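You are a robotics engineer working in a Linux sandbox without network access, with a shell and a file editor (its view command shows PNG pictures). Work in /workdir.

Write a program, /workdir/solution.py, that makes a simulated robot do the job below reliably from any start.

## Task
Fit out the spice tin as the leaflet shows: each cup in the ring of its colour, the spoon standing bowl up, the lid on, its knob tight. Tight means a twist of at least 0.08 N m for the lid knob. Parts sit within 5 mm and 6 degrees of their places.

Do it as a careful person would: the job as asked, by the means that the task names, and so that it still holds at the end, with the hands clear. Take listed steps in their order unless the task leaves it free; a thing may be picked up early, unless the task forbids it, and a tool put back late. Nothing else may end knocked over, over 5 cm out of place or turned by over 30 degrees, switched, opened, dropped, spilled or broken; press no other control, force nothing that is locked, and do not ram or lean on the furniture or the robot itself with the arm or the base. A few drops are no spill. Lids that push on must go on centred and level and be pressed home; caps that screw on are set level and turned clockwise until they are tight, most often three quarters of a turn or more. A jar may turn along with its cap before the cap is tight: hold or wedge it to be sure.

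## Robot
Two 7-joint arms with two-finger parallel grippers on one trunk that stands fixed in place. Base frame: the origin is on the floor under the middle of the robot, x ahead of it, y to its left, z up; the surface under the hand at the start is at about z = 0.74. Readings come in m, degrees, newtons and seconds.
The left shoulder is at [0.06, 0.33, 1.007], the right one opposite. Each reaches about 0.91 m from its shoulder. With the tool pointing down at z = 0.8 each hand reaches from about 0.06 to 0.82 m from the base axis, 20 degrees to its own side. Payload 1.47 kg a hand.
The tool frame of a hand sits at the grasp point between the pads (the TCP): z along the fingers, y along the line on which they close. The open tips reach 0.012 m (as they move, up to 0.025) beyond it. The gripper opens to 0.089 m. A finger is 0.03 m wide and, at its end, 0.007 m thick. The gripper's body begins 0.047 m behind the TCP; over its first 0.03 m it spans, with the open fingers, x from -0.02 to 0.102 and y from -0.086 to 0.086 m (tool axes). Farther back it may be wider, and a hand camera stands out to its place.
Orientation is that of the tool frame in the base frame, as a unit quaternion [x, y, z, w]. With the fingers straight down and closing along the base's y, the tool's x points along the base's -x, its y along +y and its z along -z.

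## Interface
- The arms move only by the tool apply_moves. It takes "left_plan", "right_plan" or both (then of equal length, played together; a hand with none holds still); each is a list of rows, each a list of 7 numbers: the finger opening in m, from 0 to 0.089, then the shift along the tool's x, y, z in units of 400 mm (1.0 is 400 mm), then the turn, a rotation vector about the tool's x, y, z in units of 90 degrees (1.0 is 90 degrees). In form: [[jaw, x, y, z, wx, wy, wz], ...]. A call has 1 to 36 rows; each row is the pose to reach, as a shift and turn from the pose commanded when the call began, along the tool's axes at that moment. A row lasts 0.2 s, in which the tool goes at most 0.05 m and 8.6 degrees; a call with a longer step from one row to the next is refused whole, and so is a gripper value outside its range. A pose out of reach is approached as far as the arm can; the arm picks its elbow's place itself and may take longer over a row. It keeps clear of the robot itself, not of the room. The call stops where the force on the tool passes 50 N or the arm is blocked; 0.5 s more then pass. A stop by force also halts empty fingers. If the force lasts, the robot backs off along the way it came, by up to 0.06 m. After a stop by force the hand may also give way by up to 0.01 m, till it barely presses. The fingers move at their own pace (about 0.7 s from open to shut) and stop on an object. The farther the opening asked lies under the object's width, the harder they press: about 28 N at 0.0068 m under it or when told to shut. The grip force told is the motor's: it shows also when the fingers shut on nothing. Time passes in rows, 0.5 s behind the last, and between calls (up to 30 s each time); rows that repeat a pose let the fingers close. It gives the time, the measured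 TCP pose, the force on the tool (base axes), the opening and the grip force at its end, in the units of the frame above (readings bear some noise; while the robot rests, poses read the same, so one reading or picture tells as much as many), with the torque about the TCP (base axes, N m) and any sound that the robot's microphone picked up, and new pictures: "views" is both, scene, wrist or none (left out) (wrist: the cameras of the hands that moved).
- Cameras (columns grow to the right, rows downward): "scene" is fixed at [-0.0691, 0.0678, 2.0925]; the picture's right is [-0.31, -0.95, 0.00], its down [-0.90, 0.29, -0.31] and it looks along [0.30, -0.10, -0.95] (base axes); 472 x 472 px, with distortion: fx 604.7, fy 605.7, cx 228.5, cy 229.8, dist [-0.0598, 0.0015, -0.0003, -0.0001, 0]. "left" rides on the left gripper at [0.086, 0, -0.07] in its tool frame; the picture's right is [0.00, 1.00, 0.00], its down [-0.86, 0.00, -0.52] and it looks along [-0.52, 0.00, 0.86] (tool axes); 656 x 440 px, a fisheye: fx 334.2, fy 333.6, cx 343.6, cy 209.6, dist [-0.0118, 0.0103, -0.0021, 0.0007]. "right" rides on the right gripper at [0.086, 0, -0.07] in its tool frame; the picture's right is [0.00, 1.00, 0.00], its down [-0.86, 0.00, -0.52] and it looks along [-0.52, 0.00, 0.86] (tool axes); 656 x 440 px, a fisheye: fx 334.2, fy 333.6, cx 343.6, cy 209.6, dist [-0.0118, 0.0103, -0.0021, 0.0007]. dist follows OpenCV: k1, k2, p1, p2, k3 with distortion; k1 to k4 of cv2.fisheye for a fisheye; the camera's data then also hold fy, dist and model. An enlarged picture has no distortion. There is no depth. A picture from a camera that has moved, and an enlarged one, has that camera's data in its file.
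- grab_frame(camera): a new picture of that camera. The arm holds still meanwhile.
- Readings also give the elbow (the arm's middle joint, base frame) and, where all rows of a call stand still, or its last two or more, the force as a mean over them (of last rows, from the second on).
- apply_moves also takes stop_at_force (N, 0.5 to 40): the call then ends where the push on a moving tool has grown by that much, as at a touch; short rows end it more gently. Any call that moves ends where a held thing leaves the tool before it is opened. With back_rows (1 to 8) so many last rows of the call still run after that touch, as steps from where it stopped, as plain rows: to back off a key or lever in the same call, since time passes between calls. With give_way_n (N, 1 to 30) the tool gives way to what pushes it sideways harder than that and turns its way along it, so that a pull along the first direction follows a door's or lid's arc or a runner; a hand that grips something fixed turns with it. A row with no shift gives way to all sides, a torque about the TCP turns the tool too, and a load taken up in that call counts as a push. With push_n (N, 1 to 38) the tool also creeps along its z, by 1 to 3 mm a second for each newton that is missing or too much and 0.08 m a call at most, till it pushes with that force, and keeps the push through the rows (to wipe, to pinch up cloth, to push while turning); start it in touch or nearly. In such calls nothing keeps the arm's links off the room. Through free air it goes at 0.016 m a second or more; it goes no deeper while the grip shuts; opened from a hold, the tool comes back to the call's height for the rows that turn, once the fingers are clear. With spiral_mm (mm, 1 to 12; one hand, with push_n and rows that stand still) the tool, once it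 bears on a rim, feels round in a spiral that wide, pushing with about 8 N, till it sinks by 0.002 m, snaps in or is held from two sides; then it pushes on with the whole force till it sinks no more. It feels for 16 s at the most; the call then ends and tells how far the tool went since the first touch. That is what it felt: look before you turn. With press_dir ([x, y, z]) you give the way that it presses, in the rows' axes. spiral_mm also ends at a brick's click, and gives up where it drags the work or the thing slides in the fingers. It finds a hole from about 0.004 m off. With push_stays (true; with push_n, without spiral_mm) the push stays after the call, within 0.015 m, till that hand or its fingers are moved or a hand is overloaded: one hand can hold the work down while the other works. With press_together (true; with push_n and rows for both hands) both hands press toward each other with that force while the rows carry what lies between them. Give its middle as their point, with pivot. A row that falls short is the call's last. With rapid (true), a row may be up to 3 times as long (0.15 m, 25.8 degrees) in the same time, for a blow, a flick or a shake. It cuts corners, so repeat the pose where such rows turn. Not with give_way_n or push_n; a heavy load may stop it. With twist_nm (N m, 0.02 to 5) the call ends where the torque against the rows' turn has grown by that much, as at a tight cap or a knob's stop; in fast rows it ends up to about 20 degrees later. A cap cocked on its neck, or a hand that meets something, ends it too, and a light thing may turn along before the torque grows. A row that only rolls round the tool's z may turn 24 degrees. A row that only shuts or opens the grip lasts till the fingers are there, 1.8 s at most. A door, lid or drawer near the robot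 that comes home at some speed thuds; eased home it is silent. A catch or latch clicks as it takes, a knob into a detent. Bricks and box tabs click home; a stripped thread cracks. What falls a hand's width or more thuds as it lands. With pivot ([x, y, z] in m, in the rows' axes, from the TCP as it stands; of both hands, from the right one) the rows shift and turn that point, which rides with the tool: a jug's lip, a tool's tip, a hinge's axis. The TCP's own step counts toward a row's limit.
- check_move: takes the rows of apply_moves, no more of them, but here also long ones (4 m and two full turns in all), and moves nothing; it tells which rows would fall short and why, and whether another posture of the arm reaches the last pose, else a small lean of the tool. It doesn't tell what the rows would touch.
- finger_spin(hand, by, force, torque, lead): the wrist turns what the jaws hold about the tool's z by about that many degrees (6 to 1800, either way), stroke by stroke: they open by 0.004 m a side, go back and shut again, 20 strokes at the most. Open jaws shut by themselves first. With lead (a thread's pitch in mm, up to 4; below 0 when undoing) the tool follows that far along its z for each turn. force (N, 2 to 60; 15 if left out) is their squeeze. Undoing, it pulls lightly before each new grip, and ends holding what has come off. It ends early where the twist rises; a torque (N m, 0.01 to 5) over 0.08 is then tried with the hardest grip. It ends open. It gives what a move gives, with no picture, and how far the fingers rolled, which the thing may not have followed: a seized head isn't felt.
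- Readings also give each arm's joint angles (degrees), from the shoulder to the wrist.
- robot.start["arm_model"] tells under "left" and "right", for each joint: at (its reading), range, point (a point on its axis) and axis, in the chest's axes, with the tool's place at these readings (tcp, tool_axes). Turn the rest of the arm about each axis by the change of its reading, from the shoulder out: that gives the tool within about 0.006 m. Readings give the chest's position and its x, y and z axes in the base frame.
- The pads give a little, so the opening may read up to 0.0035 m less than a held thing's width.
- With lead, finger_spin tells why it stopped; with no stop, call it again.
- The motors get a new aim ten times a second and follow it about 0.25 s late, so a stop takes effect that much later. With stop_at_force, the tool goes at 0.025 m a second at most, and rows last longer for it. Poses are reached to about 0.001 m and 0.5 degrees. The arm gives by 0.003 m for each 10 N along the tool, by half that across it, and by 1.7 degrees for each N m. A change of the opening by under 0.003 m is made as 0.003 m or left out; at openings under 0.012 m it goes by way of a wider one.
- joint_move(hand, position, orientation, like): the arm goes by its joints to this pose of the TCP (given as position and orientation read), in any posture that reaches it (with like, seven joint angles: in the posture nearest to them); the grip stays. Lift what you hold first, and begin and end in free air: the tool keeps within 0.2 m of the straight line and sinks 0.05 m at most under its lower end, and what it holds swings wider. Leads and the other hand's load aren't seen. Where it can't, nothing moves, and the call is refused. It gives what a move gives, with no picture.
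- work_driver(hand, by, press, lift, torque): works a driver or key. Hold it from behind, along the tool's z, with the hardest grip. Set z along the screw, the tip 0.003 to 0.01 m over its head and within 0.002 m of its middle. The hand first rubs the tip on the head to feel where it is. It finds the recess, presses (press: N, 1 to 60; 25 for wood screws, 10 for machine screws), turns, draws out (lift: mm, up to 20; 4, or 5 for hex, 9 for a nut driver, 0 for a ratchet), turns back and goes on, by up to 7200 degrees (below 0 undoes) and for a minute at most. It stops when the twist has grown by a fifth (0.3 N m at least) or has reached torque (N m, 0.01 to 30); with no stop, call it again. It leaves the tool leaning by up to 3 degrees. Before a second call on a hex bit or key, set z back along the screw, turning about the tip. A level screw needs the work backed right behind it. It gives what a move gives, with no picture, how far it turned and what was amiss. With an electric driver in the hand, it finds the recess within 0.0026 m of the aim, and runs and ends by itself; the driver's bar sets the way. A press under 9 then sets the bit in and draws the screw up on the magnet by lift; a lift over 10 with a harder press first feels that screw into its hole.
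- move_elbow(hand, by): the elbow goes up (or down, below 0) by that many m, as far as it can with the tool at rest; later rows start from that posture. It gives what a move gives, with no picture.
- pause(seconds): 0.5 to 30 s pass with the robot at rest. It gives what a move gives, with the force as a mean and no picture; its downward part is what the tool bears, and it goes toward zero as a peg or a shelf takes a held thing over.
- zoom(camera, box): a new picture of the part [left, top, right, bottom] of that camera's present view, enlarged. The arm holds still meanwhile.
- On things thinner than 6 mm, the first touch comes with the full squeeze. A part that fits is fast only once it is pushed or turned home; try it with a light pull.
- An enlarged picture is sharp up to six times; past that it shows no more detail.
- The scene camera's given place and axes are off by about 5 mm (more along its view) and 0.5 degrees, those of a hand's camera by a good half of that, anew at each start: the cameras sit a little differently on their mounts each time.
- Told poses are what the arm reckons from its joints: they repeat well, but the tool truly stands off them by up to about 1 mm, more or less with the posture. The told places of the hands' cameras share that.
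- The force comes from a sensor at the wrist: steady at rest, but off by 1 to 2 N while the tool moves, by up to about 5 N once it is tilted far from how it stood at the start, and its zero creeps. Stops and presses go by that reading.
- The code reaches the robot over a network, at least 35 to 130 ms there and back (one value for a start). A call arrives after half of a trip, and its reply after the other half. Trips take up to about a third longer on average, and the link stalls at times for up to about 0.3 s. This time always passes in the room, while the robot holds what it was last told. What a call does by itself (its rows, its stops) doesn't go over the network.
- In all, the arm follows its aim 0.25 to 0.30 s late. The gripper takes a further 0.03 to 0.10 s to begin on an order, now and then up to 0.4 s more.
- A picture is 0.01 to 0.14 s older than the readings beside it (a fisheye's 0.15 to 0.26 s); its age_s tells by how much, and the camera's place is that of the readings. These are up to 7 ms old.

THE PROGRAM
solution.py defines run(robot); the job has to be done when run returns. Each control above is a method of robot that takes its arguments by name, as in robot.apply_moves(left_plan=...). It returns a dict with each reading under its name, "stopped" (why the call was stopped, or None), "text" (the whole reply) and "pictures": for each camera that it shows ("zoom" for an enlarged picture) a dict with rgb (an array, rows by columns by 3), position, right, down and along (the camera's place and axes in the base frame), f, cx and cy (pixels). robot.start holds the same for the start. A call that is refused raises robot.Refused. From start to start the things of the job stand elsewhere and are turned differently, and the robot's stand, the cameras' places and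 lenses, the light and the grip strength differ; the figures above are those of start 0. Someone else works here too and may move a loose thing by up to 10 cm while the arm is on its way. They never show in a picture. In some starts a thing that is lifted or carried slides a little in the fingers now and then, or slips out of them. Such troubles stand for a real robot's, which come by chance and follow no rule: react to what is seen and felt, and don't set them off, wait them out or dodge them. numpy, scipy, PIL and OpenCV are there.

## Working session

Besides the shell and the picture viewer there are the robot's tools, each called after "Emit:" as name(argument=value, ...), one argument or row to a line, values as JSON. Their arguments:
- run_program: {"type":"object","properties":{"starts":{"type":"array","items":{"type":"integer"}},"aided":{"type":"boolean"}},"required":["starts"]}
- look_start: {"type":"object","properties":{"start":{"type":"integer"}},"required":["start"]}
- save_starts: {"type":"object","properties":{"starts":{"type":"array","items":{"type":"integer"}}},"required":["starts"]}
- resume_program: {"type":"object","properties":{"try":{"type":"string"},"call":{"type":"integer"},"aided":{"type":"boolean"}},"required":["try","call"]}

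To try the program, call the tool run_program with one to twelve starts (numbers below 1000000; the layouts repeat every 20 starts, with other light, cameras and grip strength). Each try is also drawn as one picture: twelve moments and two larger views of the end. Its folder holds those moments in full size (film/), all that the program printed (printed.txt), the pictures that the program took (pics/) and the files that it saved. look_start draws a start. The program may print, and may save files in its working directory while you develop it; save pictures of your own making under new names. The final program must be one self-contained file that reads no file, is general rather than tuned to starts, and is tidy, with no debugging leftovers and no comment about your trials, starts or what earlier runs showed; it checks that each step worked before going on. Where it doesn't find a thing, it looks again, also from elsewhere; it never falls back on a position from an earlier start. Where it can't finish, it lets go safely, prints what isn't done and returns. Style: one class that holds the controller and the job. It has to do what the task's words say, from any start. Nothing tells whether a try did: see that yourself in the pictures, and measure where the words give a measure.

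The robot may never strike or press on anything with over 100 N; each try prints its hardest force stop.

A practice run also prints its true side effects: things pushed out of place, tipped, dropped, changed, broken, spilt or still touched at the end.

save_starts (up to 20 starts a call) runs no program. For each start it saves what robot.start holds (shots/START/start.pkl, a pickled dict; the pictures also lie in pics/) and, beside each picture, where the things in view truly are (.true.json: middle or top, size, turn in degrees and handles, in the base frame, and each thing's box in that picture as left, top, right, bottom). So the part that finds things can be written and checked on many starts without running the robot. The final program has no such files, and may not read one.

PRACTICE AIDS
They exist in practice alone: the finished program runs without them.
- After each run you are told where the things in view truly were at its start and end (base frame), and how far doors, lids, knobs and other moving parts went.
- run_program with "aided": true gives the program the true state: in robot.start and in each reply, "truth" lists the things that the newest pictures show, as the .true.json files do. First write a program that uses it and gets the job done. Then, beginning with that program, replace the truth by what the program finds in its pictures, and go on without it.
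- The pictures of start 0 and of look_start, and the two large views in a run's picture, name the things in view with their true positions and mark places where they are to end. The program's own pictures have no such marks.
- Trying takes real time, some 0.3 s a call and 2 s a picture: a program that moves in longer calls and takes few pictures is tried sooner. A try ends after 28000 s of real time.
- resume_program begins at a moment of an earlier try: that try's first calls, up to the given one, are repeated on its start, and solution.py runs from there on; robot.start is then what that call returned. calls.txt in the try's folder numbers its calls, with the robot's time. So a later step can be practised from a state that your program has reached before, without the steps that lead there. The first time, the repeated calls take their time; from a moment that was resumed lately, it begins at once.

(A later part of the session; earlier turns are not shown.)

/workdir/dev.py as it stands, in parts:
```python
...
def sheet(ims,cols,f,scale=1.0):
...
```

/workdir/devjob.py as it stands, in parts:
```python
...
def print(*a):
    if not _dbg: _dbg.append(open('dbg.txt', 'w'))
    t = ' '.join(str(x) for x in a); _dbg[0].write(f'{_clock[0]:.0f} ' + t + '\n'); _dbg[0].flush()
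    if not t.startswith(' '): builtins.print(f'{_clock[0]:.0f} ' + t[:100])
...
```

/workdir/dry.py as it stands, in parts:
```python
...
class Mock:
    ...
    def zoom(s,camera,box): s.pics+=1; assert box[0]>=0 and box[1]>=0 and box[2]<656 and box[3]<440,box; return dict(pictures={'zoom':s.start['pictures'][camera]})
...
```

Emit:
run_program(
  starts=[400,401,402,403,404,405,406,407,408,409,410,411],
)

```text
start 400: the program ran to its end; ended at 490 s after 292 calls; force stops 0; side effects: none; picture: runs/047_start400/film.png
truly, at the start (base frame, m): cup frame middle [0.456, 0.18, 0.757], turned -90.0 degrees; turmeric cup middle [0.253, -0.25, 0.771], turned 149.0 degrees; chilli cup middle [0.301, 0.078, 0.771], turned -93.0 degrees; cardamom cup middle [0.285, -0.39, 0.771], turned 126.0 degrees; salt cup middle [0.261, 0.246, 0.771], turned 64.0 degrees; peppercorn cup middle [0.277, -0.045, 0.771], turned -178.0 degrees; masala cup middle [0.282, 0.16, 0.771], turned 97.0 degrees; clove cup middle [0.276, -0.154, 0.771], turned 74.0 degrees; spice spoon middle [0.361, -0.185, 0.777], turned -90.0 degrees; spice tin lid middle [0.449, -0.317, 0.763], turned -176.0 degrees; lid knob middle [0.361, 0.068, 0.763], turned -90.0 degrees; spice tin middle [0.456, -0.06, 0.78], turned -90.0 degrees; yellow napkin middle [0.576, 0.465, 0.756], its own corners [[0.617, 0.5, 0.741], [0.66, 0.397, 0.75], [0.583, 0.336, 0.741], [0.444, 0.572, 0.741]], 34% lying open; spice board middle [0.406, -0.06, 0.751], turned -90.0 degrees; spice tin leaflet middle [0.73, -0.104, 0.873], turned -99.0 degrees
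truly, at the end (base frame, m): cup frame middle [0.458, -0.06, 0.76], turned -90.0 degrees; turmeric cup middle [0.457, -0.06, 0.774], turned 149.0 degrees; chilli cup middle [0.509, -0.09, 0.774], turned -95.0 degrees; cardamom cup middle [0.511, -0.03, 0.774], turned 126.0 degrees; salt cup middle [0.457, 0.0, 0.774], turned 65.0 degrees; peppercorn cup middle [0.405, -0.03, 0.774], turned -164.0 degrees; masala cup middle [0.406, -0.09, 0.774], turned 68.0 degrees; clove cup middle [0.457, -0.119, 0.774], turned 74.0 degrees; spice spoon middle [0.42, -0.127, 0.78], turned -90.0 degrees; spice tin lid middle [0.457, -0.06, 0.813], turned -173.0 degrees; lid knob middle [0.457, -0.06, 0.829], turned 97.0 degrees; yellow napkin middle [0.576, 0.465, 0.756], its own corners [[0.617, 0.5, 0.741], [0.66, 0.397, 0.75], [0.583, 0.336, 0.741], [0.444, 0.572, 0.741]], 34% lying open
The spice tin is fitted out.

start 401: the program ran to its end; ended at 744 s after 436 calls; force stops 0; side effects: none; picture: runs/047_start401/film.png
truly, at the start (base frame, m): cup frame middle [0.556, 0.08, 0.757], turned -90.0 degrees; turmeric cup middle [0.341, -0.323, 0.769], turned 20.0 degrees; chilli cup middle [0.357, -0.069, 0.771], turned -161.0 degrees; cardamom cup middle [0.364, -0.414, 0.771], turned -7.0 degrees; salt cup middle [0.357, 0.168, 0.771], turned -87.0 degrees; peppercorn cup middle [0.394, -0.16, 0.771], turned -90.0 degrees; masala cup middle [0.387, 0.01, 0.771], turned -166.0 degrees; clove cup middle [0.394, -0.248, 0.771], turned -90.0 degrees; spice spoon middle [0.461, -0.285, 0.777], turned -90.0 degrees; spice tin lid middle [0.556, -0.405, 0.763], turned -90.0 degrees; lid knob middle [0.461, -0.032, 0.763], turned -90.0 degrees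; spice tin middle [0.556, -0.16, 0.78], turned -90.0 degrees; spice board middle [0.506, -0.16, 0.751], turned -90.0 degrees
truly, at the end (base frame, m): cup frame middle [0.557, -0.16, 0.76], turned -89.0 degrees; turmeric cup middle [0.557, -0.16, 0.774], turned -116.0 degrees; chilli cup middle [0.609, -0.189, 0.774], turned -161.0 degrees; cardamom cup middle [0.609, -0.129, 0.774], turned -7.0 degrees; salt cup middle [0.556, -0.099, 0.774], turned -83.0 degrees; peppercorn cup middle [0.505, -0.131, 0.774], turned -84.0 degrees; masala cup middle [0.506, -0.191, 0.774], turned -163.0 degrees; clove cup middle [0.558, -0.219, 0.774], turned -99.0 degrees; spice tin lid middle [0.558, -0.159, 0.813], turned -88.0 degrees; lid knob middle [0.558, -0.159, 0.829], turned 96.0 degrees
Step 'white': the right arm was stopped: stopped in row 2 (right hand): the held thing left the tool; the commanded pose is now the measured one.
Step 'spoon': it doesn't stand upright in its socket.
Step 'spoon': it doesn't stand upright in its socket.
Step 'lid': the right arm was stopped: stopped in row 2 (right hand): the held thing left the tool; the commanded pose is now the measured one.
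The spice tin is fitted out.

start 402: the program ran to its end; ended at 599 s after 361 calls; force stops 0; side effects: none; picture: runs/047_start402/film.png
truly, at the start (base frame, m): cup frame middle [0.556, 0.08, 0.757], turned -90.0 degrees; turmeric cup middle [0.377, -0.354, 0.771], turned -4.0 degrees; chilli cup middle [0.394, -0.072, 0.771], turned -90.0 degrees; cardamom cup middle [0.36, -0.471, 0.771], turned 165.0 degrees; salt cup middle [0.424, 0.057, 0.771], turned 48.0 degrees; peppercorn cup middle [0.37, -0.162, 0.771], turned -113.0 degrees; masala cup middle [0.34, 0.014, 0.768], turned -89.0 degrees; clove cup middle [0.394, -0.248, 0.771], turned -90.0 degrees; spice spoon middle [0.461, -0.285, 0.777], turned -90.0 degrees; spice tin lid middle [0.556, -0.405, 0.763], turned -90.0 degrees; lid knob middle [0.461, -0.032, 0.763], turned -90.0 degrees; spice board middle [0.506, -0.16, 0.751], turned -90.0 degrees; spice tin middle [0.556, -0.16, 0.78], turned -90.0 degrees
truly, at the end (base frame, m): cup frame middle [0.558, -0.159, 0.76], turned -91.0 degrees; turmeric cup middle [0.558, -0.159, 0.774], turned -4.0 degrees; chilli cup middle [0.611, -0.189, 0.774], turned -105.0 degrees; cardamom cup middle [0.611, -0.129, 0.774], turned 165.0 degrees; salt cup middle [0.558, -0.098, 0.774], turned 48.0 degrees; peppercorn cup middle [0.507, -0.129, 0.774], turned -113.0 degrees; masala cup middle [0.505, -0.188, 0.774], turned -91.0 degrees; clove cup middle [0.559, -0.219, 0.774], turned -105.0 degrees; spice spoon middle [0.52, -0.225, 0.78], turned -91.0 degrees; spice tin lid middle [0.558, -0.16, 0.813], turned -88.0 degrees; lid knob middle [0.558, -0.16, 0.829], turned 100.0 degrees
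Step 'spoon': the right arm was stopped: stopped in row 2 (right hand): the held thing left the tool; the commanded pose is now the measured one.
Step 'lid': the right arm was stopped: stopped in row 2 (right hand): the held thing left the tool; the commanded pose is now the measured one.
The spice tin is fitted out.

start 403: the program ran to its end; ended at 469 s after 284 calls; force stops 0; side effects: none; picture: runs/047_start403/film.png
truly, at the start (base frame, m): cup frame middle [0.465, 0.164, 0.757], turned -112.0 degrees; turmeric cup middle [0.276, -0.286, 0.771], turned 1.0 degrees; chilli cup middle [0.259, -0.02, 0.771], turned 36.0 degrees; cardamom cup middle [0.294, -0.374, 0.771], turned -90.0 degrees; salt cup middle [0.253, 0.176, 0.771], turned -59.0 degrees; peppercorn cup middle [0.253, -0.108, 0.771], turned 89.0 degrees; masala cup middle [0.242, 0.084, 0.769], turned 73.0 degrees; clove cup middle [0.294, -0.198, 0.771], turned -90.0 degrees; spice spoon middle [0.361, -0.235, 0.777], turned -90.0 degrees; spice tin lid middle [0.456, -0.355, 0.763], turned -90.0 degrees; lid knob middle [0.361, 0.018, 0.763], turned -90.0 degrees; spice tin middle [0.456, -0.11, 0.78], turned -90.0 degrees; spice board middle [0.406, -0.11, 0.751], turned -90.0 degrees; yellow napkin middle [0.576, 0.415, 0.756], its own corners [[0.616, 0.45, 0.741], [0.66, 0.347, 0.75], [0.582, 0.286, 0.741], [0.443, 0.523, 0.741]], 34% lying open
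truly, at the end (base frame, m): cup frame middle [0.456, -0.108, 0.76], turned -90.0 degrees; turmeric cup middle [0.456, -0.109, 0.774], turned 1.0 degrees; chilli cup middle [0.508, -0.138, 0.774], turned 51.0 degrees; cardamom cup middle [0.509, -0.078, 0.774], turned -90.0 degrees; salt cup middle [0.456, -0.048, 0.774], turned -59.0 degrees; peppercorn cup middle [0.404, -0.078, 0.774], turned 90.0 degrees; masala cup middle [0.404, -0.139, 0.774], turned 74.0 degrees; clove cup middle [0.456, -0.168, 0.774], turned -105.0 degrees; spice spoon middle [0.418, -0.173, 0.78], turned -90.0 degrees; spice tin lid middle [0.458, -0.109, 0.813], turned -85.0 degrees; lid knob middle [0.458, -0.109, 0.829], turned -95.0 degrees; yellow napkin middle [0.576, 0.415, 0.756], its own corners [[0.616, 0.45, 0.741], [0.66, 0.347, 0.75], [0.582, 0.286, 0.741], [0.443, 0.523, 0.741]], 34% lying open
The spice tin is fitted out.

start 404: the program ran to its end; ended at 576 s after 355 calls; force stops 0; side effects: none; picture: runs/047_start404/film.png
truly, at the start (base frame, m): cup frame middle [0.456, 0.23, 0.757], turned -90.0 degrees; turmeric cup middle [0.257, -0.191, 0.771], turned -124.0 degrees; chilli cup middle [0.294, 0.078, 0.771], turned -90.0 degrees; cardamom cup middle [0.256, -0.293, 0.771], turned -146.0 degrees; salt cup middle [0.242, 0.327, 0.769], turned -56.0 degrees; peppercorn cup middle [0.294, -0.01, 0.771], turned -90.0 degrees; masala cup middle [0.273, 0.163, 0.771], turned 57.0 degrees; clove cup middle [0.294, -0.098, 0.771], turned -90.0 degrees; spice spoon middle [0.361, -0.135, 0.777], turned -90.0 degrees; spice tin lid middle [0.456, -0.255, 0.763], turned -90.0 degrees; lid knob middle [0.361, 0.118, 0.763], turned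 -90.0 degrees; spice tin middle [0.456, -0.01, 0.78], turned -90.0 degrees; spice board middle [0.406, -0.01, 0.751], turned -90.0 degrees; spice tin leaflet middle [0.755, -0.029, 0.873], turned -87.0 degrees; yellow napkin middle [0.576, 0.515, 0.756], its own corners [[0.616, 0.55, 0.741], [0.66, 0.447, 0.75], [0.582, 0.386, 0.741], [0.443, 0.623, 0.741]], 34% lying open
truly, at the end (base frame, m): cup frame middle [0.458, -0.008, 0.76], turned -89.0 degrees; turmeric cup middle [0.458, -0.008, 0.774], turned -154.0 degrees; chilli cup middle [0.51, -0.037, 0.774], turned -74.0 degrees; cardamom cup middle [0.51, 0.024, 0.774], turned -145.0 degrees; salt cup middle [0.457, 0.052, 0.774], turned -173.0 degrees; peppercorn cup middle [0.405, 0.022, 0.774], turned -89.0 degrees; masala cup middle [0.406, -0.039, 0.774], turned 28.0 degrees; clove cup middle [0.459, -0.067, 0.774], turned -104.0 degrees; spice spoon middle [0.421, -0.074, 0.78], turned -91.0 degrees; spice tin lid middle [0.458, -0.009, 0.813], turned -87.0 degrees; lid knob middle [0.458, -0.009, 0.829], turned 108.0 degrees; yellow napkin middle [0.576, 0.515, 0.756], its own corners [[0.616, 0.55, 0.741], [0.66, 0.447, 0.75], [0.582, 0.386, 0.741], [0.443, 0.623, 0.741]], 34% lying open
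Step 'frame': frame is not where it should be.
The spice tin is fitted out.

start 405: the program ran to its end; ended at 639 s after 397 calls; force stops 0; side effects: none; picture: runs/047_start405/film.png
truly, at the start (base frame, m): cup frame middle [0.456, 0.08, 0.757], turned -90.0 degrees; turmeric cup middle [0.277, -0.41, 0.771], turned 151.0 degrees; chilli cup middle [0.241, -0.042, 0.769], turned 22.0 degrees; cardamom cup middle [0.313, -0.508, 0.771], turned -103.0 degrees; salt cup middle [0.303, 0.189, 0.771], turned -28.0 degrees; peppercorn cup middle [0.294, -0.16, 0.771], turned -90.0 degrees; masala cup middle [0.292, 0.072, 0.771], turned 71.0 degrees; clove cup middle [0.272, -0.321, 0.771], turned -63.0 degrees; spice spoon middle [0.361, -0.285, 0.777], turned -90.0 degrees; spice tin lid middle [0.456, -0.405, 0.763], turned -90.0 degrees; lid knob middle [0.317, -0.021, 0.763], turned 0.0 degrees; spice tin middle [0.456, -0.16, 0.78], turned -90.0 degrees; spice tin leaflet middle [0.693, -0.181, 0.873], turned -85.0 degrees; spice board middle [0.406, -0.16, 0.751], turned -90.0 degrees; yellow napkin middle [0.576, 0.365, 0.756], its own corners [[0.616, 0.4, 0.741], [0.66, 0.297, 0.75], [0.582, 0.236, 0.741], [0.443, 0.473, 0.741]], 34% lying open
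truly, at the end (base frame, m): cup frame middle [0.457, -0.157, 0.76], turned -90.0 degrees; turmeric cup middle [0.457, -0.158, 0.774], turned 151.0 degrees; chilli cup middle [0.509, -0.187, 0.774], turned 80.0 degrees; cardamom cup middle [0.509, -0.126, 0.774], turned -103.0 degrees; salt cup middle [0.456, -0.097, 0.774], turned -29.0 degrees; peppercorn cup middle [0.405, -0.128, 0.774], turned -89.0 degrees; masala cup middle [0.405, -0.189, 0.774], turned 72.0 degrees; clove cup middle [0.458, -0.217, 0.774], turned -63.0 degrees; spice spoon middle [0.419, -0.223, 0.78], turned -90.0 degrees; spice tin lid middle [0.458, -0.16, 0.813], turned -89.0 degrees; lid knob middle [0.458, -0.16, 0.829], turned -171.0 degrees; yellow napkin middle [0.576, 0.365, 0.756], its own corners [[0.616, 0.4, 0.741], [0.66, 0.297, 0.75], [0.582, 0.236, 0.741], [0.443, 0.473, 0.741]], 34% lying open
Step 'spoon': spoon is not found.
Step 'spoon': spoon is not found.
Step 'spoon': spoon is not found.
Step 'spoon': spoon is not found.
The spice tin is fitted out.

start 406: the program ran to its end; ended at 497 s after 295 calls; force stops 0; side effects: none; picture: runs/047_start406/film.png
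truly, at the start (base frame, m): cup frame middle [0.456, 0.23, 0.757], turned -90.0 degrees; turmeric cup middle [0.294, -0.186, 0.771], turned -90.0 degrees; chilli cup middle [0.294, 0.078, 0.771], turned -90.0 degrees; cardamom cup middle [0.314, -0.298, 0.771], turned 88.0 degrees; salt cup middle [0.306, 0.241, 0.771], turned 77.0 degrees; peppercorn cup middle [0.282, -0.019, 0.771], turned -123.0 degrees; masala cup middle [0.294, 0.166, 0.771], turned -90.0 degrees; clove cup middle [0.294, -0.098, 0.771], turned -90.0 degrees; spice spoon middle [0.361, -0.135, 0.777], turned -90.0 degrees; spice tin lid middle [0.456, -0.255, 0.763], turned -90.0 degrees; lid knob middle [0.286, 0.311, 0.763], turned -18.0 degrees; spice tin middle [0.456, -0.01, 0.78], turned -90.0 degrees; spice board middle [0.406, -0.01, 0.751], turned -90.0 degrees; spice tin leaflet middle [0.719, -0.056, 0.873], turned -89.0 degrees; yellow napkin middle [0.576, 0.515, 0.756], its own corners [[0.617, 0.55, 0.741], [0.66, 0.447, 0.75], [0.583, 0.386, 0.741], [0.444, 0.622, 0.741]], 34% lying open
truly, at the end (base frame, m): cup frame middle [0.459, -0.012, 0.76], turned -90.0 degrees; turmeric cup middle [0.459, -0.011, 0.774], turned -90.0 degrees; chilli cup middle [0.51, -0.042, 0.774], turned -90.0 degrees; cardamom cup middle [0.512, 0.019, 0.774], turned 83.0 degrees; salt cup middle [0.459, 0.048, 0.774], turned 76.0 degrees; peppercorn cup middle [0.407, 0.019, 0.774], turned -108.0 degrees; masala cup middle [0.407, -0.041, 0.774], turned -105.0 degrees; clove cup middle [0.458, -0.071, 0.774], turned -105.0 degrees; spice spoon middle [0.421, -0.078, 0.78], turned -90.0 degrees; spice tin lid middle [0.458, -0.011, 0.813], turned -90.0 degrees; lid knob middle [0.458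, -0.011, 0.829], turned 152.0 degrees; yellow napkin middle [0.576, 0.515, 0.756], its own corners [[0.617, 0.55, 0.741], [0.66, 0.447, 0.75], [0.583, 0.386, 0.741], [0.444, 0.622, 0.741]], 34% lying open
The spice tin is fitted out.

start 407: the program ran to its end; ended at 553 s after 318 calls; force stops 0; side effects: none; picture: runs/047_start407/film.png
truly, at the start (base frame, m): cup frame middle [0.578, 0.157, 0.757], turned 87.0 degrees; turmeric cup middle [0.414, -0.329, 0.771], turned 122.0 degrees; chilli cup middle [0.444, -0.022, 0.771], turned -90.0 degrees; cardamom cup middle [0.439, -0.443, 0.771], turned 105.0 degrees; salt cup middle [0.417, 0.191, 0.771], turned 140.0 degrees; peppercorn cup middle [0.409, -0.112, 0.771], turned 162.0 degrees; masala cup middle [0.425, 0.071, 0.771], turned -11.0 degrees; clove cup middle [0.406, -0.208, 0.771], turned -149.0 degrees; spice spoon middle [0.511, -0.235, 0.777], turned -90.0 degrees; spice tin lid middle [0.606, -0.355, 0.763], turned -90.0 degrees; lid knob middle [0.511, 0.018, 0.763], turned -90.0 degrees; spice board middle [0.556, -0.11, 0.751], turned -90.0 degrees; spice tin middle [0.606, -0.11, 0.78], turned -90.0 degrees
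truly, at the end (base frame, m): cup frame middle [0.607, -0.109, 0.76], turned -91.0 degrees; turmeric cup middle [0.607, -0.109, 0.774], turned 128.0 degrees; chilli cup middle [0.658, -0.139, 0.774], turned -61.0 degrees; salt cup middle [0.607, -0.048, 0.774], turned 140.0 degrees; peppercorn cup middle [0.555, -0.078, 0.774], turned 163.0 degrees; masala cup middle [0.555, -0.138, 0.774], turned -15.0 degrees; clove cup middle [0.607, -0.168, 0.774], turned -144.0 degrees; spice spoon middle [0.569, -0.174, 0.78], turned -89.0 degrees; spice tin lid middle [0.608, -0.11, 0.813], turned -89.0 degrees; lid knob middle [0.608, -0.11, 0.829], turned 106.0 degrees
Step 'orange': the right arm was stopped: stopped in row 1 (right hand): the held thing left the tool; the commanded pose is now the measured one.
The spice tin is fitted out.

start 408: the program ran to its end; ended at 478 s after 293 calls; force stops 0; side effects: none; picture: runs/047_start408/film.png
truly, at the start (base frame, m): cup frame middle [0.506, 0.23, 0.757], turned -90.0 degrees; turmeric cup middle [0.314, -0.19, 0.771], turned 178.0 degrees; chilli cup middle [0.344, 0.078, 0.771], turned -90.0 degrees; cardamom cup middle [0.365, -0.257, 0.771], turned -178.0 degrees; salt cup middle [0.357, 0.279, 0.771], turned 35.0 degrees; peppercorn cup middle [0.344, -0.01, 0.771], turned -90.0 degrees; masala cup middle [0.313, 0.157, 0.771], turned 107.0 degrees; clove cup middle [0.325, -0.109, 0.771], turned 126.0 degrees; spice spoon middle [0.411, -0.135, 0.777], turned -90.0 degrees; spice tin lid middle [0.506, -0.255, 0.763], turned -90.0 degrees; lid knob middle [0.411, 0.118, 0.763], turned -90.0 degrees; yellow napkin middle [0.626, 0.515, 0.756], its own corners [[0.666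, 0.55, 0.741], [0.71, 0.447, 0.75], [0.632, 0.386, 0.741], [0.493, 0.623, 0.741]], 34% lying open; spice tin middle [0.506, -0.01, 0.78], turned -90.0 degrees; spice board middle [0.456, -0.01, 0.751], turned -90.0 degrees; spice tin leaflet middle [0.761, 0.117, 0.873], turned -97.0 degrees
truly, at the end (base frame, m): cup frame middle [0.506, -0.01, 0.76], turned -90.0 degrees; turmeric cup middle [0.507, -0.01, 0.774], turned 178.0 degrees; chilli cup middle [0.558, -0.039, 0.774], turned -59.0 degrees; cardamom cup middle [0.559, 0.021, 0.774], turned -178.0 degrees; salt cup middle [0.507, 0.05, 0.774], turned 35.0 degrees; peppercorn cup middle [0.454, 0.021, 0.774], turned -90.0 degrees; masala cup middle [0.455, -0.04, 0.774], turned 152.0 degrees; clove cup middle [0.507, -0.069, 0.774], turned 126.0 degrees; spice spoon middle [0.469, -0.076, 0.78], turned -90.0 degrees; spice tin lid middle [0.508, -0.009, 0.813], turned -88.0 degrees; lid knob middle [0.508, -0.009, 0.829], turned 97.0 degrees; yellow napkin middle [0.626, 0.515, 0.756], its own corners [[0.666, 0.55, 0.741], [0.71, 0.447, 0.75], [0.632, 0.386, 0.741], [0.493, 0.623, 0.741]], 34% lying open
The spice tin is fitted out.

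start 409: the program ran to its end; ended at 487 s after 293 calls; force stops 0; side effects: none; picture: runs/047_start409/film.png
truly, at the start (base frame, m): cup frame middle [0.506, 0.23, 0.757], turned -90.0 degrees; turmeric cup middle [0.344, -0.186, 0.771], turned -90.0 degrees; chilli cup middle [0.338, 0.063, 0.771], turned 94.0 degrees; cardamom cup middle [0.329, -0.309, 0.771], turned -180.0 degrees; salt cup middle [0.374, 0.264, 0.771], turned 73.0 degrees; peppercorn cup middle [0.347, -0.024, 0.771], turned -102.0 degrees; masala cup middle [0.291, 0.231, 0.769], turned 7.0 degrees; clove cup middle [0.344, -0.098, 0.771], turned -90.0 degrees; spice spoon middle [0.411, -0.135, 0.777], turned -90.0 degrees; spice tin lid middle [0.506, -0.255, 0.763], turned -90.0 degrees; lid knob middle [0.411, 0.118, 0.763], turned -90.0 degrees; spice tin middle [0.506, -0.01, 0.78], turned -90.0 degrees; spice board middle [0.456, -0.01, 0.751], turned -90.0 degrees; yellow napkin middle [0.626, 0.515, 0.756], its own corners [[0.666, 0.55, 0.741], [0.71, 0.447, 0.75], [0.632, 0.386, 0.741], [0.493, 0.623, 0.741]], 34% lying open; spice tin leaflet middle [0.758, 0.037, 0.873], turned -99.0 degrees
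truly, at the end (base frame, m): cup frame middle [0.507, -0.009, 0.76], turned -90.0 degrees; turmeric cup middle [0.506, -0.01, 0.774], turned -90.0 degrees; chilli cup middle [0.558, -0.04, 0.774], turned 108.0 degrees; cardamom cup middle [0.559, 0.022, 0.774], turned -180.0 degrees; salt cup middle [0.507, 0.051, 0.774], turned 74.0 degrees; peppercorn cup middle [0.454, 0.021, 0.774], turned -103.0 degrees; masala cup middle [0.455, -0.04, 0.774], turned -39.0 degrees; clove cup middle [0.506, -0.069, 0.774], turned -106.0 degrees; spice spoon middle [0.469, -0.075, 0.78], turned -91.0 degrees; spice tin lid middle [0.508, -0.01, 0.813], turned -88.0 degrees; lid knob middle [0.508, -0.01, 0.829], turned 60.0 degrees; yellow napkin middle [0.626, 0.515, 0.756], its own corners [[0.666, 0.55, 0.741], [0.71, 0.447, 0.75], [0.632, 0.386, 0.741], [0.493, 0.623, 0.741]], 34% lying open
The spice tin is fitted out.

start 410: the program ran to its end; ended at 485 s after 292 calls; force stops 0; side effects: none; picture: runs/047_start410/film.png
truly, at the start (base frame, m): cup frame middle [0.555, 0.154, 0.757], turned 92.0 degrees; turmeric cup middle [0.37, -0.297, 0.771], turned -91.0 degrees; chilli cup middle [0.365, -0.026, 0.771], turned -92.0 degrees; cardamom cup middle [0.385, -0.394, 0.771], turned 31.0 degrees; salt cup middle [0.393, 0.168, 0.771], turned 31.0 degrees; peppercorn cup middle [0.394, -0.11, 0.771], turned -90.0 degrees; masala cup middle [0.357, 0.059, 0.771], turned -15.0 degrees; clove cup middle [0.394, -0.198, 0.771], turned -90.0 degrees; spice spoon middle [0.461, -0.235, 0.777], turned -90.0 degrees; spice tin lid middle [0.556, -0.355, 0.763], turned -90.0 degrees; lid knob middle [0.461, 0.018, 0.763], turned -90.0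 degrees; spice tin middle [0.556, -0.11, 0.78], turned -90.0 degrees; spice board middle [0.506, -0.11, 0.751], turned -90.0 degrees; spice tin leaflet middle [0.85, -0.2, 0.873], turned -73.0 degrees; yellow napkin middle [0.676, 0.415, 0.756], its own corners [[0.716, 0.45, 0.741], [0.76, 0.347, 0.75], [0.682, 0.286, 0.741], [0.543, 0.523, 0.741]], 34% lying open
truly, at the end (base frame, m): cup frame middle [0.557, -0.109, 0.76], turned -90.0 degrees; turmeric cup middle [0.558, -0.11, 0.774], turned -90.0 degrees; chilli cup middle [0.608, -0.14, 0.774], turned -92.0 degrees; cardamom cup middle [0.61, -0.079, 0.774], turned 31.0 degrees; salt cup middle [0.557, -0.048, 0.774], turned 32.0 degrees; peppercorn cup middle [0.506, -0.078, 0.774], turned -91.0 degrees; masala cup middle [0.505, -0.139, 0.774], turned -46.0 degrees; clove cup middle [0.557, -0.168, 0.774], turned -106.0 degrees; spice spoon middle [0.519, -0.175, 0.78], turned -90.0 degrees; spice tin lid middle [0.558, -0.11, 0.813], turned -88.0 degrees; lid knob middle [0.558, -0.11, 0.829], turned 107.0 degrees
The spice tin is fitted out.

start 411: the program ran to its end; ended at 613 s after 351 calls; force stops 0; side effects: none; picture: runs/047_start411/film.png
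truly, at the start (base frame, m): cup frame middle [0.556, 0.18, 0.757], turned -90.0 degrees; turmeric cup middle [0.394, -0.236, 0.771], turned -90.0 degrees; chilli cup middle [0.352, 0.074, 0.771], turned -104.0 degrees; cardamom cup middle [0.411, -0.338, 0.771], turned 116.0 degrees; salt cup middle [0.393, 0.275, 0.771], turned -15.0 degrees; peppercorn cup middle [0.364, -0.048, 0.771], turned -60.0 degrees; masala cup middle [0.432, 0.183, 0.771], turned 96.0 degrees; clove cup middle [0.362, -0.155, 0.771], turned 46.0 degrees; spice spoon middle [0.461, -0.185, 0.777], turned -90.0 degrees; spice tin lid middle [0.556, -0.305, 0.763], turned -90.0 degrees; lid knob middle [0.461, 0.068, 0.763], turned -90.0 degrees; spice tin middle [0.556, -0.06, 0.78], turned -90.0 degrees; spice board middle [0.506, -0.06, 0.751], turned -90.0 degrees; spice tin leaflet middle [0.847, -0.117, 0.873], turned -81.0 degrees
truly, at the end (base frame, m): cup frame middle [0.559, -0.06, 0.76], turned -89.0 degrees; turmeric cup middle [0.558, -0.061, 0.774], turned -90.0 degrees; chilli cup middle [0.61, -0.09, 0.774], turned -104.0 degrees; cardamom cup middle [0.611, -0.03, 0.774], turned 116.0 degrees; salt cup middle [0.559, 0.0, 0.774], turned -15.0 degrees; peppercorn cup middle [0.507, -0.031, 0.774], turned -60.0 degrees; masala cup middle [0.506, -0.091, 0.774], turned 97.0 degrees; clove cup middle [0.559, -0.12, 0.774], turned 46.0 degrees; spice spoon middle [0.522, -0.127, 0.78], turned -90.0 degrees; spice tin lid middle [0.558, -0.059, 0.813], turned -88.0 degrees; lid knob middle [0.558, -0.059, 0.829], turned 106.0 degrees
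Step 'spoon': it doesn't stand upright in its socket.
Step 'lid': lid is not where it should be.
The spice tin is fitted out.
```

```bash
cd /workdir; ls runs/047_start401 runs/047_start401/film; ls runs/047_start401/pics | wc -l; ls runs/047_start401/pics | tail -60 | tr '\n' ' '; head -5 runs/047_start401/calls.txt
```

```text
runs/047_start401:
calls.txt
film
film.png
pics
printed.txt
solution.py

runs/047_start401/film:
00_0s.png
01_25s.png
02_72s.png
03_96s.png
04_138s.png
05_174s.png
06_252s.png
07_313s.png
08_430s.png
09_535s.png
10_705s.png
11_744s.png
250
337_right.json 337_right.png 339_right.json 339_right.png 343_zoom.json 343_zoom.png 344_right.json 344_right.png 346_zoom.json 346_zoom.png 351_right.json 351_right.png 353_right.json 353_right.png 355_right.json 355_right.png 357_right.json 357_right.png 368_left.json 368_left.png 370_left.json 370_left.png 372_left.json 372_left.png 374_left.json 374_left.png 377_left.json 377_left.png 380_right.json 380_right.png 382_right.json 382_right.png 384_right.json 384_right.png 386_right.json 386_right.png 388_right.json 388_right.png 393_right.json 393_right.png 395_right.json 395_right.png 397_right.json 397_right.png 399_right.json 399_right.png 404_right.json 404_right.png 411_right.json 411_right.png 415_right.json 415_right.png 417_right.json 417_right.png 419_right.json 419_right.png 425_right.json 425_right.png 483_right.json 483_right.png 1 4.2 s apply_moves
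2 8.5 s apply_moves
3 11.5 s apply_moves
4 11.6 s grab_frame
5 14.5 s apply_moves
```

View /workdir/runs/047_start401/film.png

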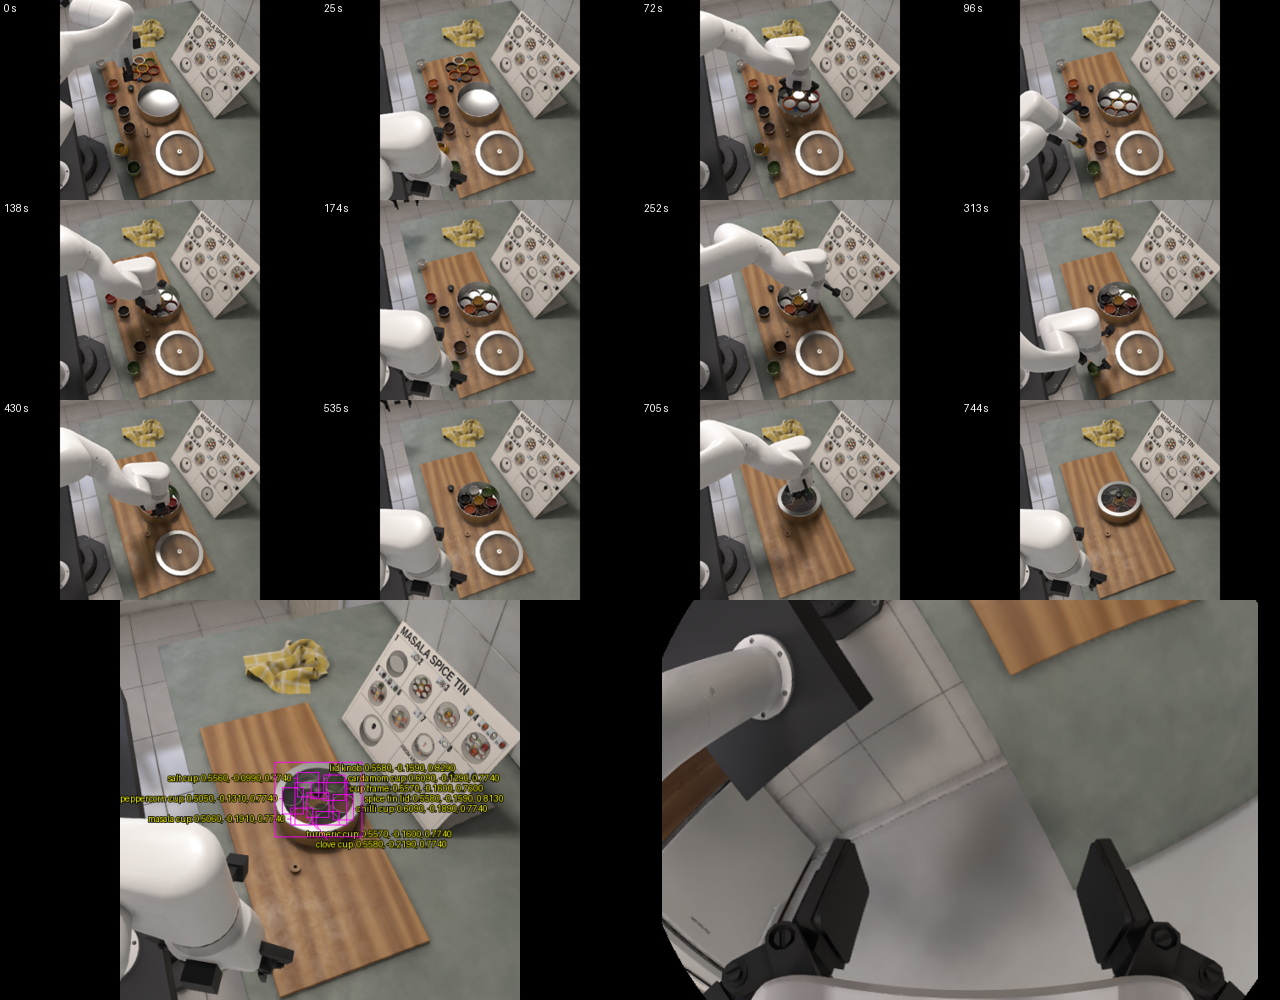

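```bash
cd /workdir && python3 - <<'E'
import glob,cv2,numpy as np
from dev import sheet
def rd(f):
    im=cv2.imread(f)[:,:,::-1].copy(); im=cv2.resize(im,(int(im.shape[1]*400/im.shape[0]),400))[:, :500].copy()
    cv2.putText(im,f.split('/')[-1],(5,20),0,.6,(0,255,0),2); return im
for s in (401,405,411,402):
    z=sorted(glob.glob(f'runs/047_start{s}/pics/*zoom.png')); print(s,[f.split('/')[-1] for f in z])
    sheet([rd(f) for f in z],4,f'v_{s}.png')
E
```

```text
401 ['247_zoom.png', '250_zoom.png', '266_zoom.png', '295_zoom.png', '298_zoom.png', '314_zoom.png', '343_zoom.png', '346_zoom.png']
405 ['205_zoom.png', '208_zoom.png', '236_zoom.png', '239_zoom.png', '267_zoom.png', '270_zoom.png', '297_zoom.png', '300_zoom.png', '327_zoom.png', '330_zoom.png', '346_zoom.png']
411 ['209_zoom.png', '212_zoom.png', '228_zoom.png', '257_zoom.png', '260_zoom.png']
402 ['206_zoom.png', '209_zoom.png', '249_zoom.png', '252_zoom.png', '268_zoom.png']
```

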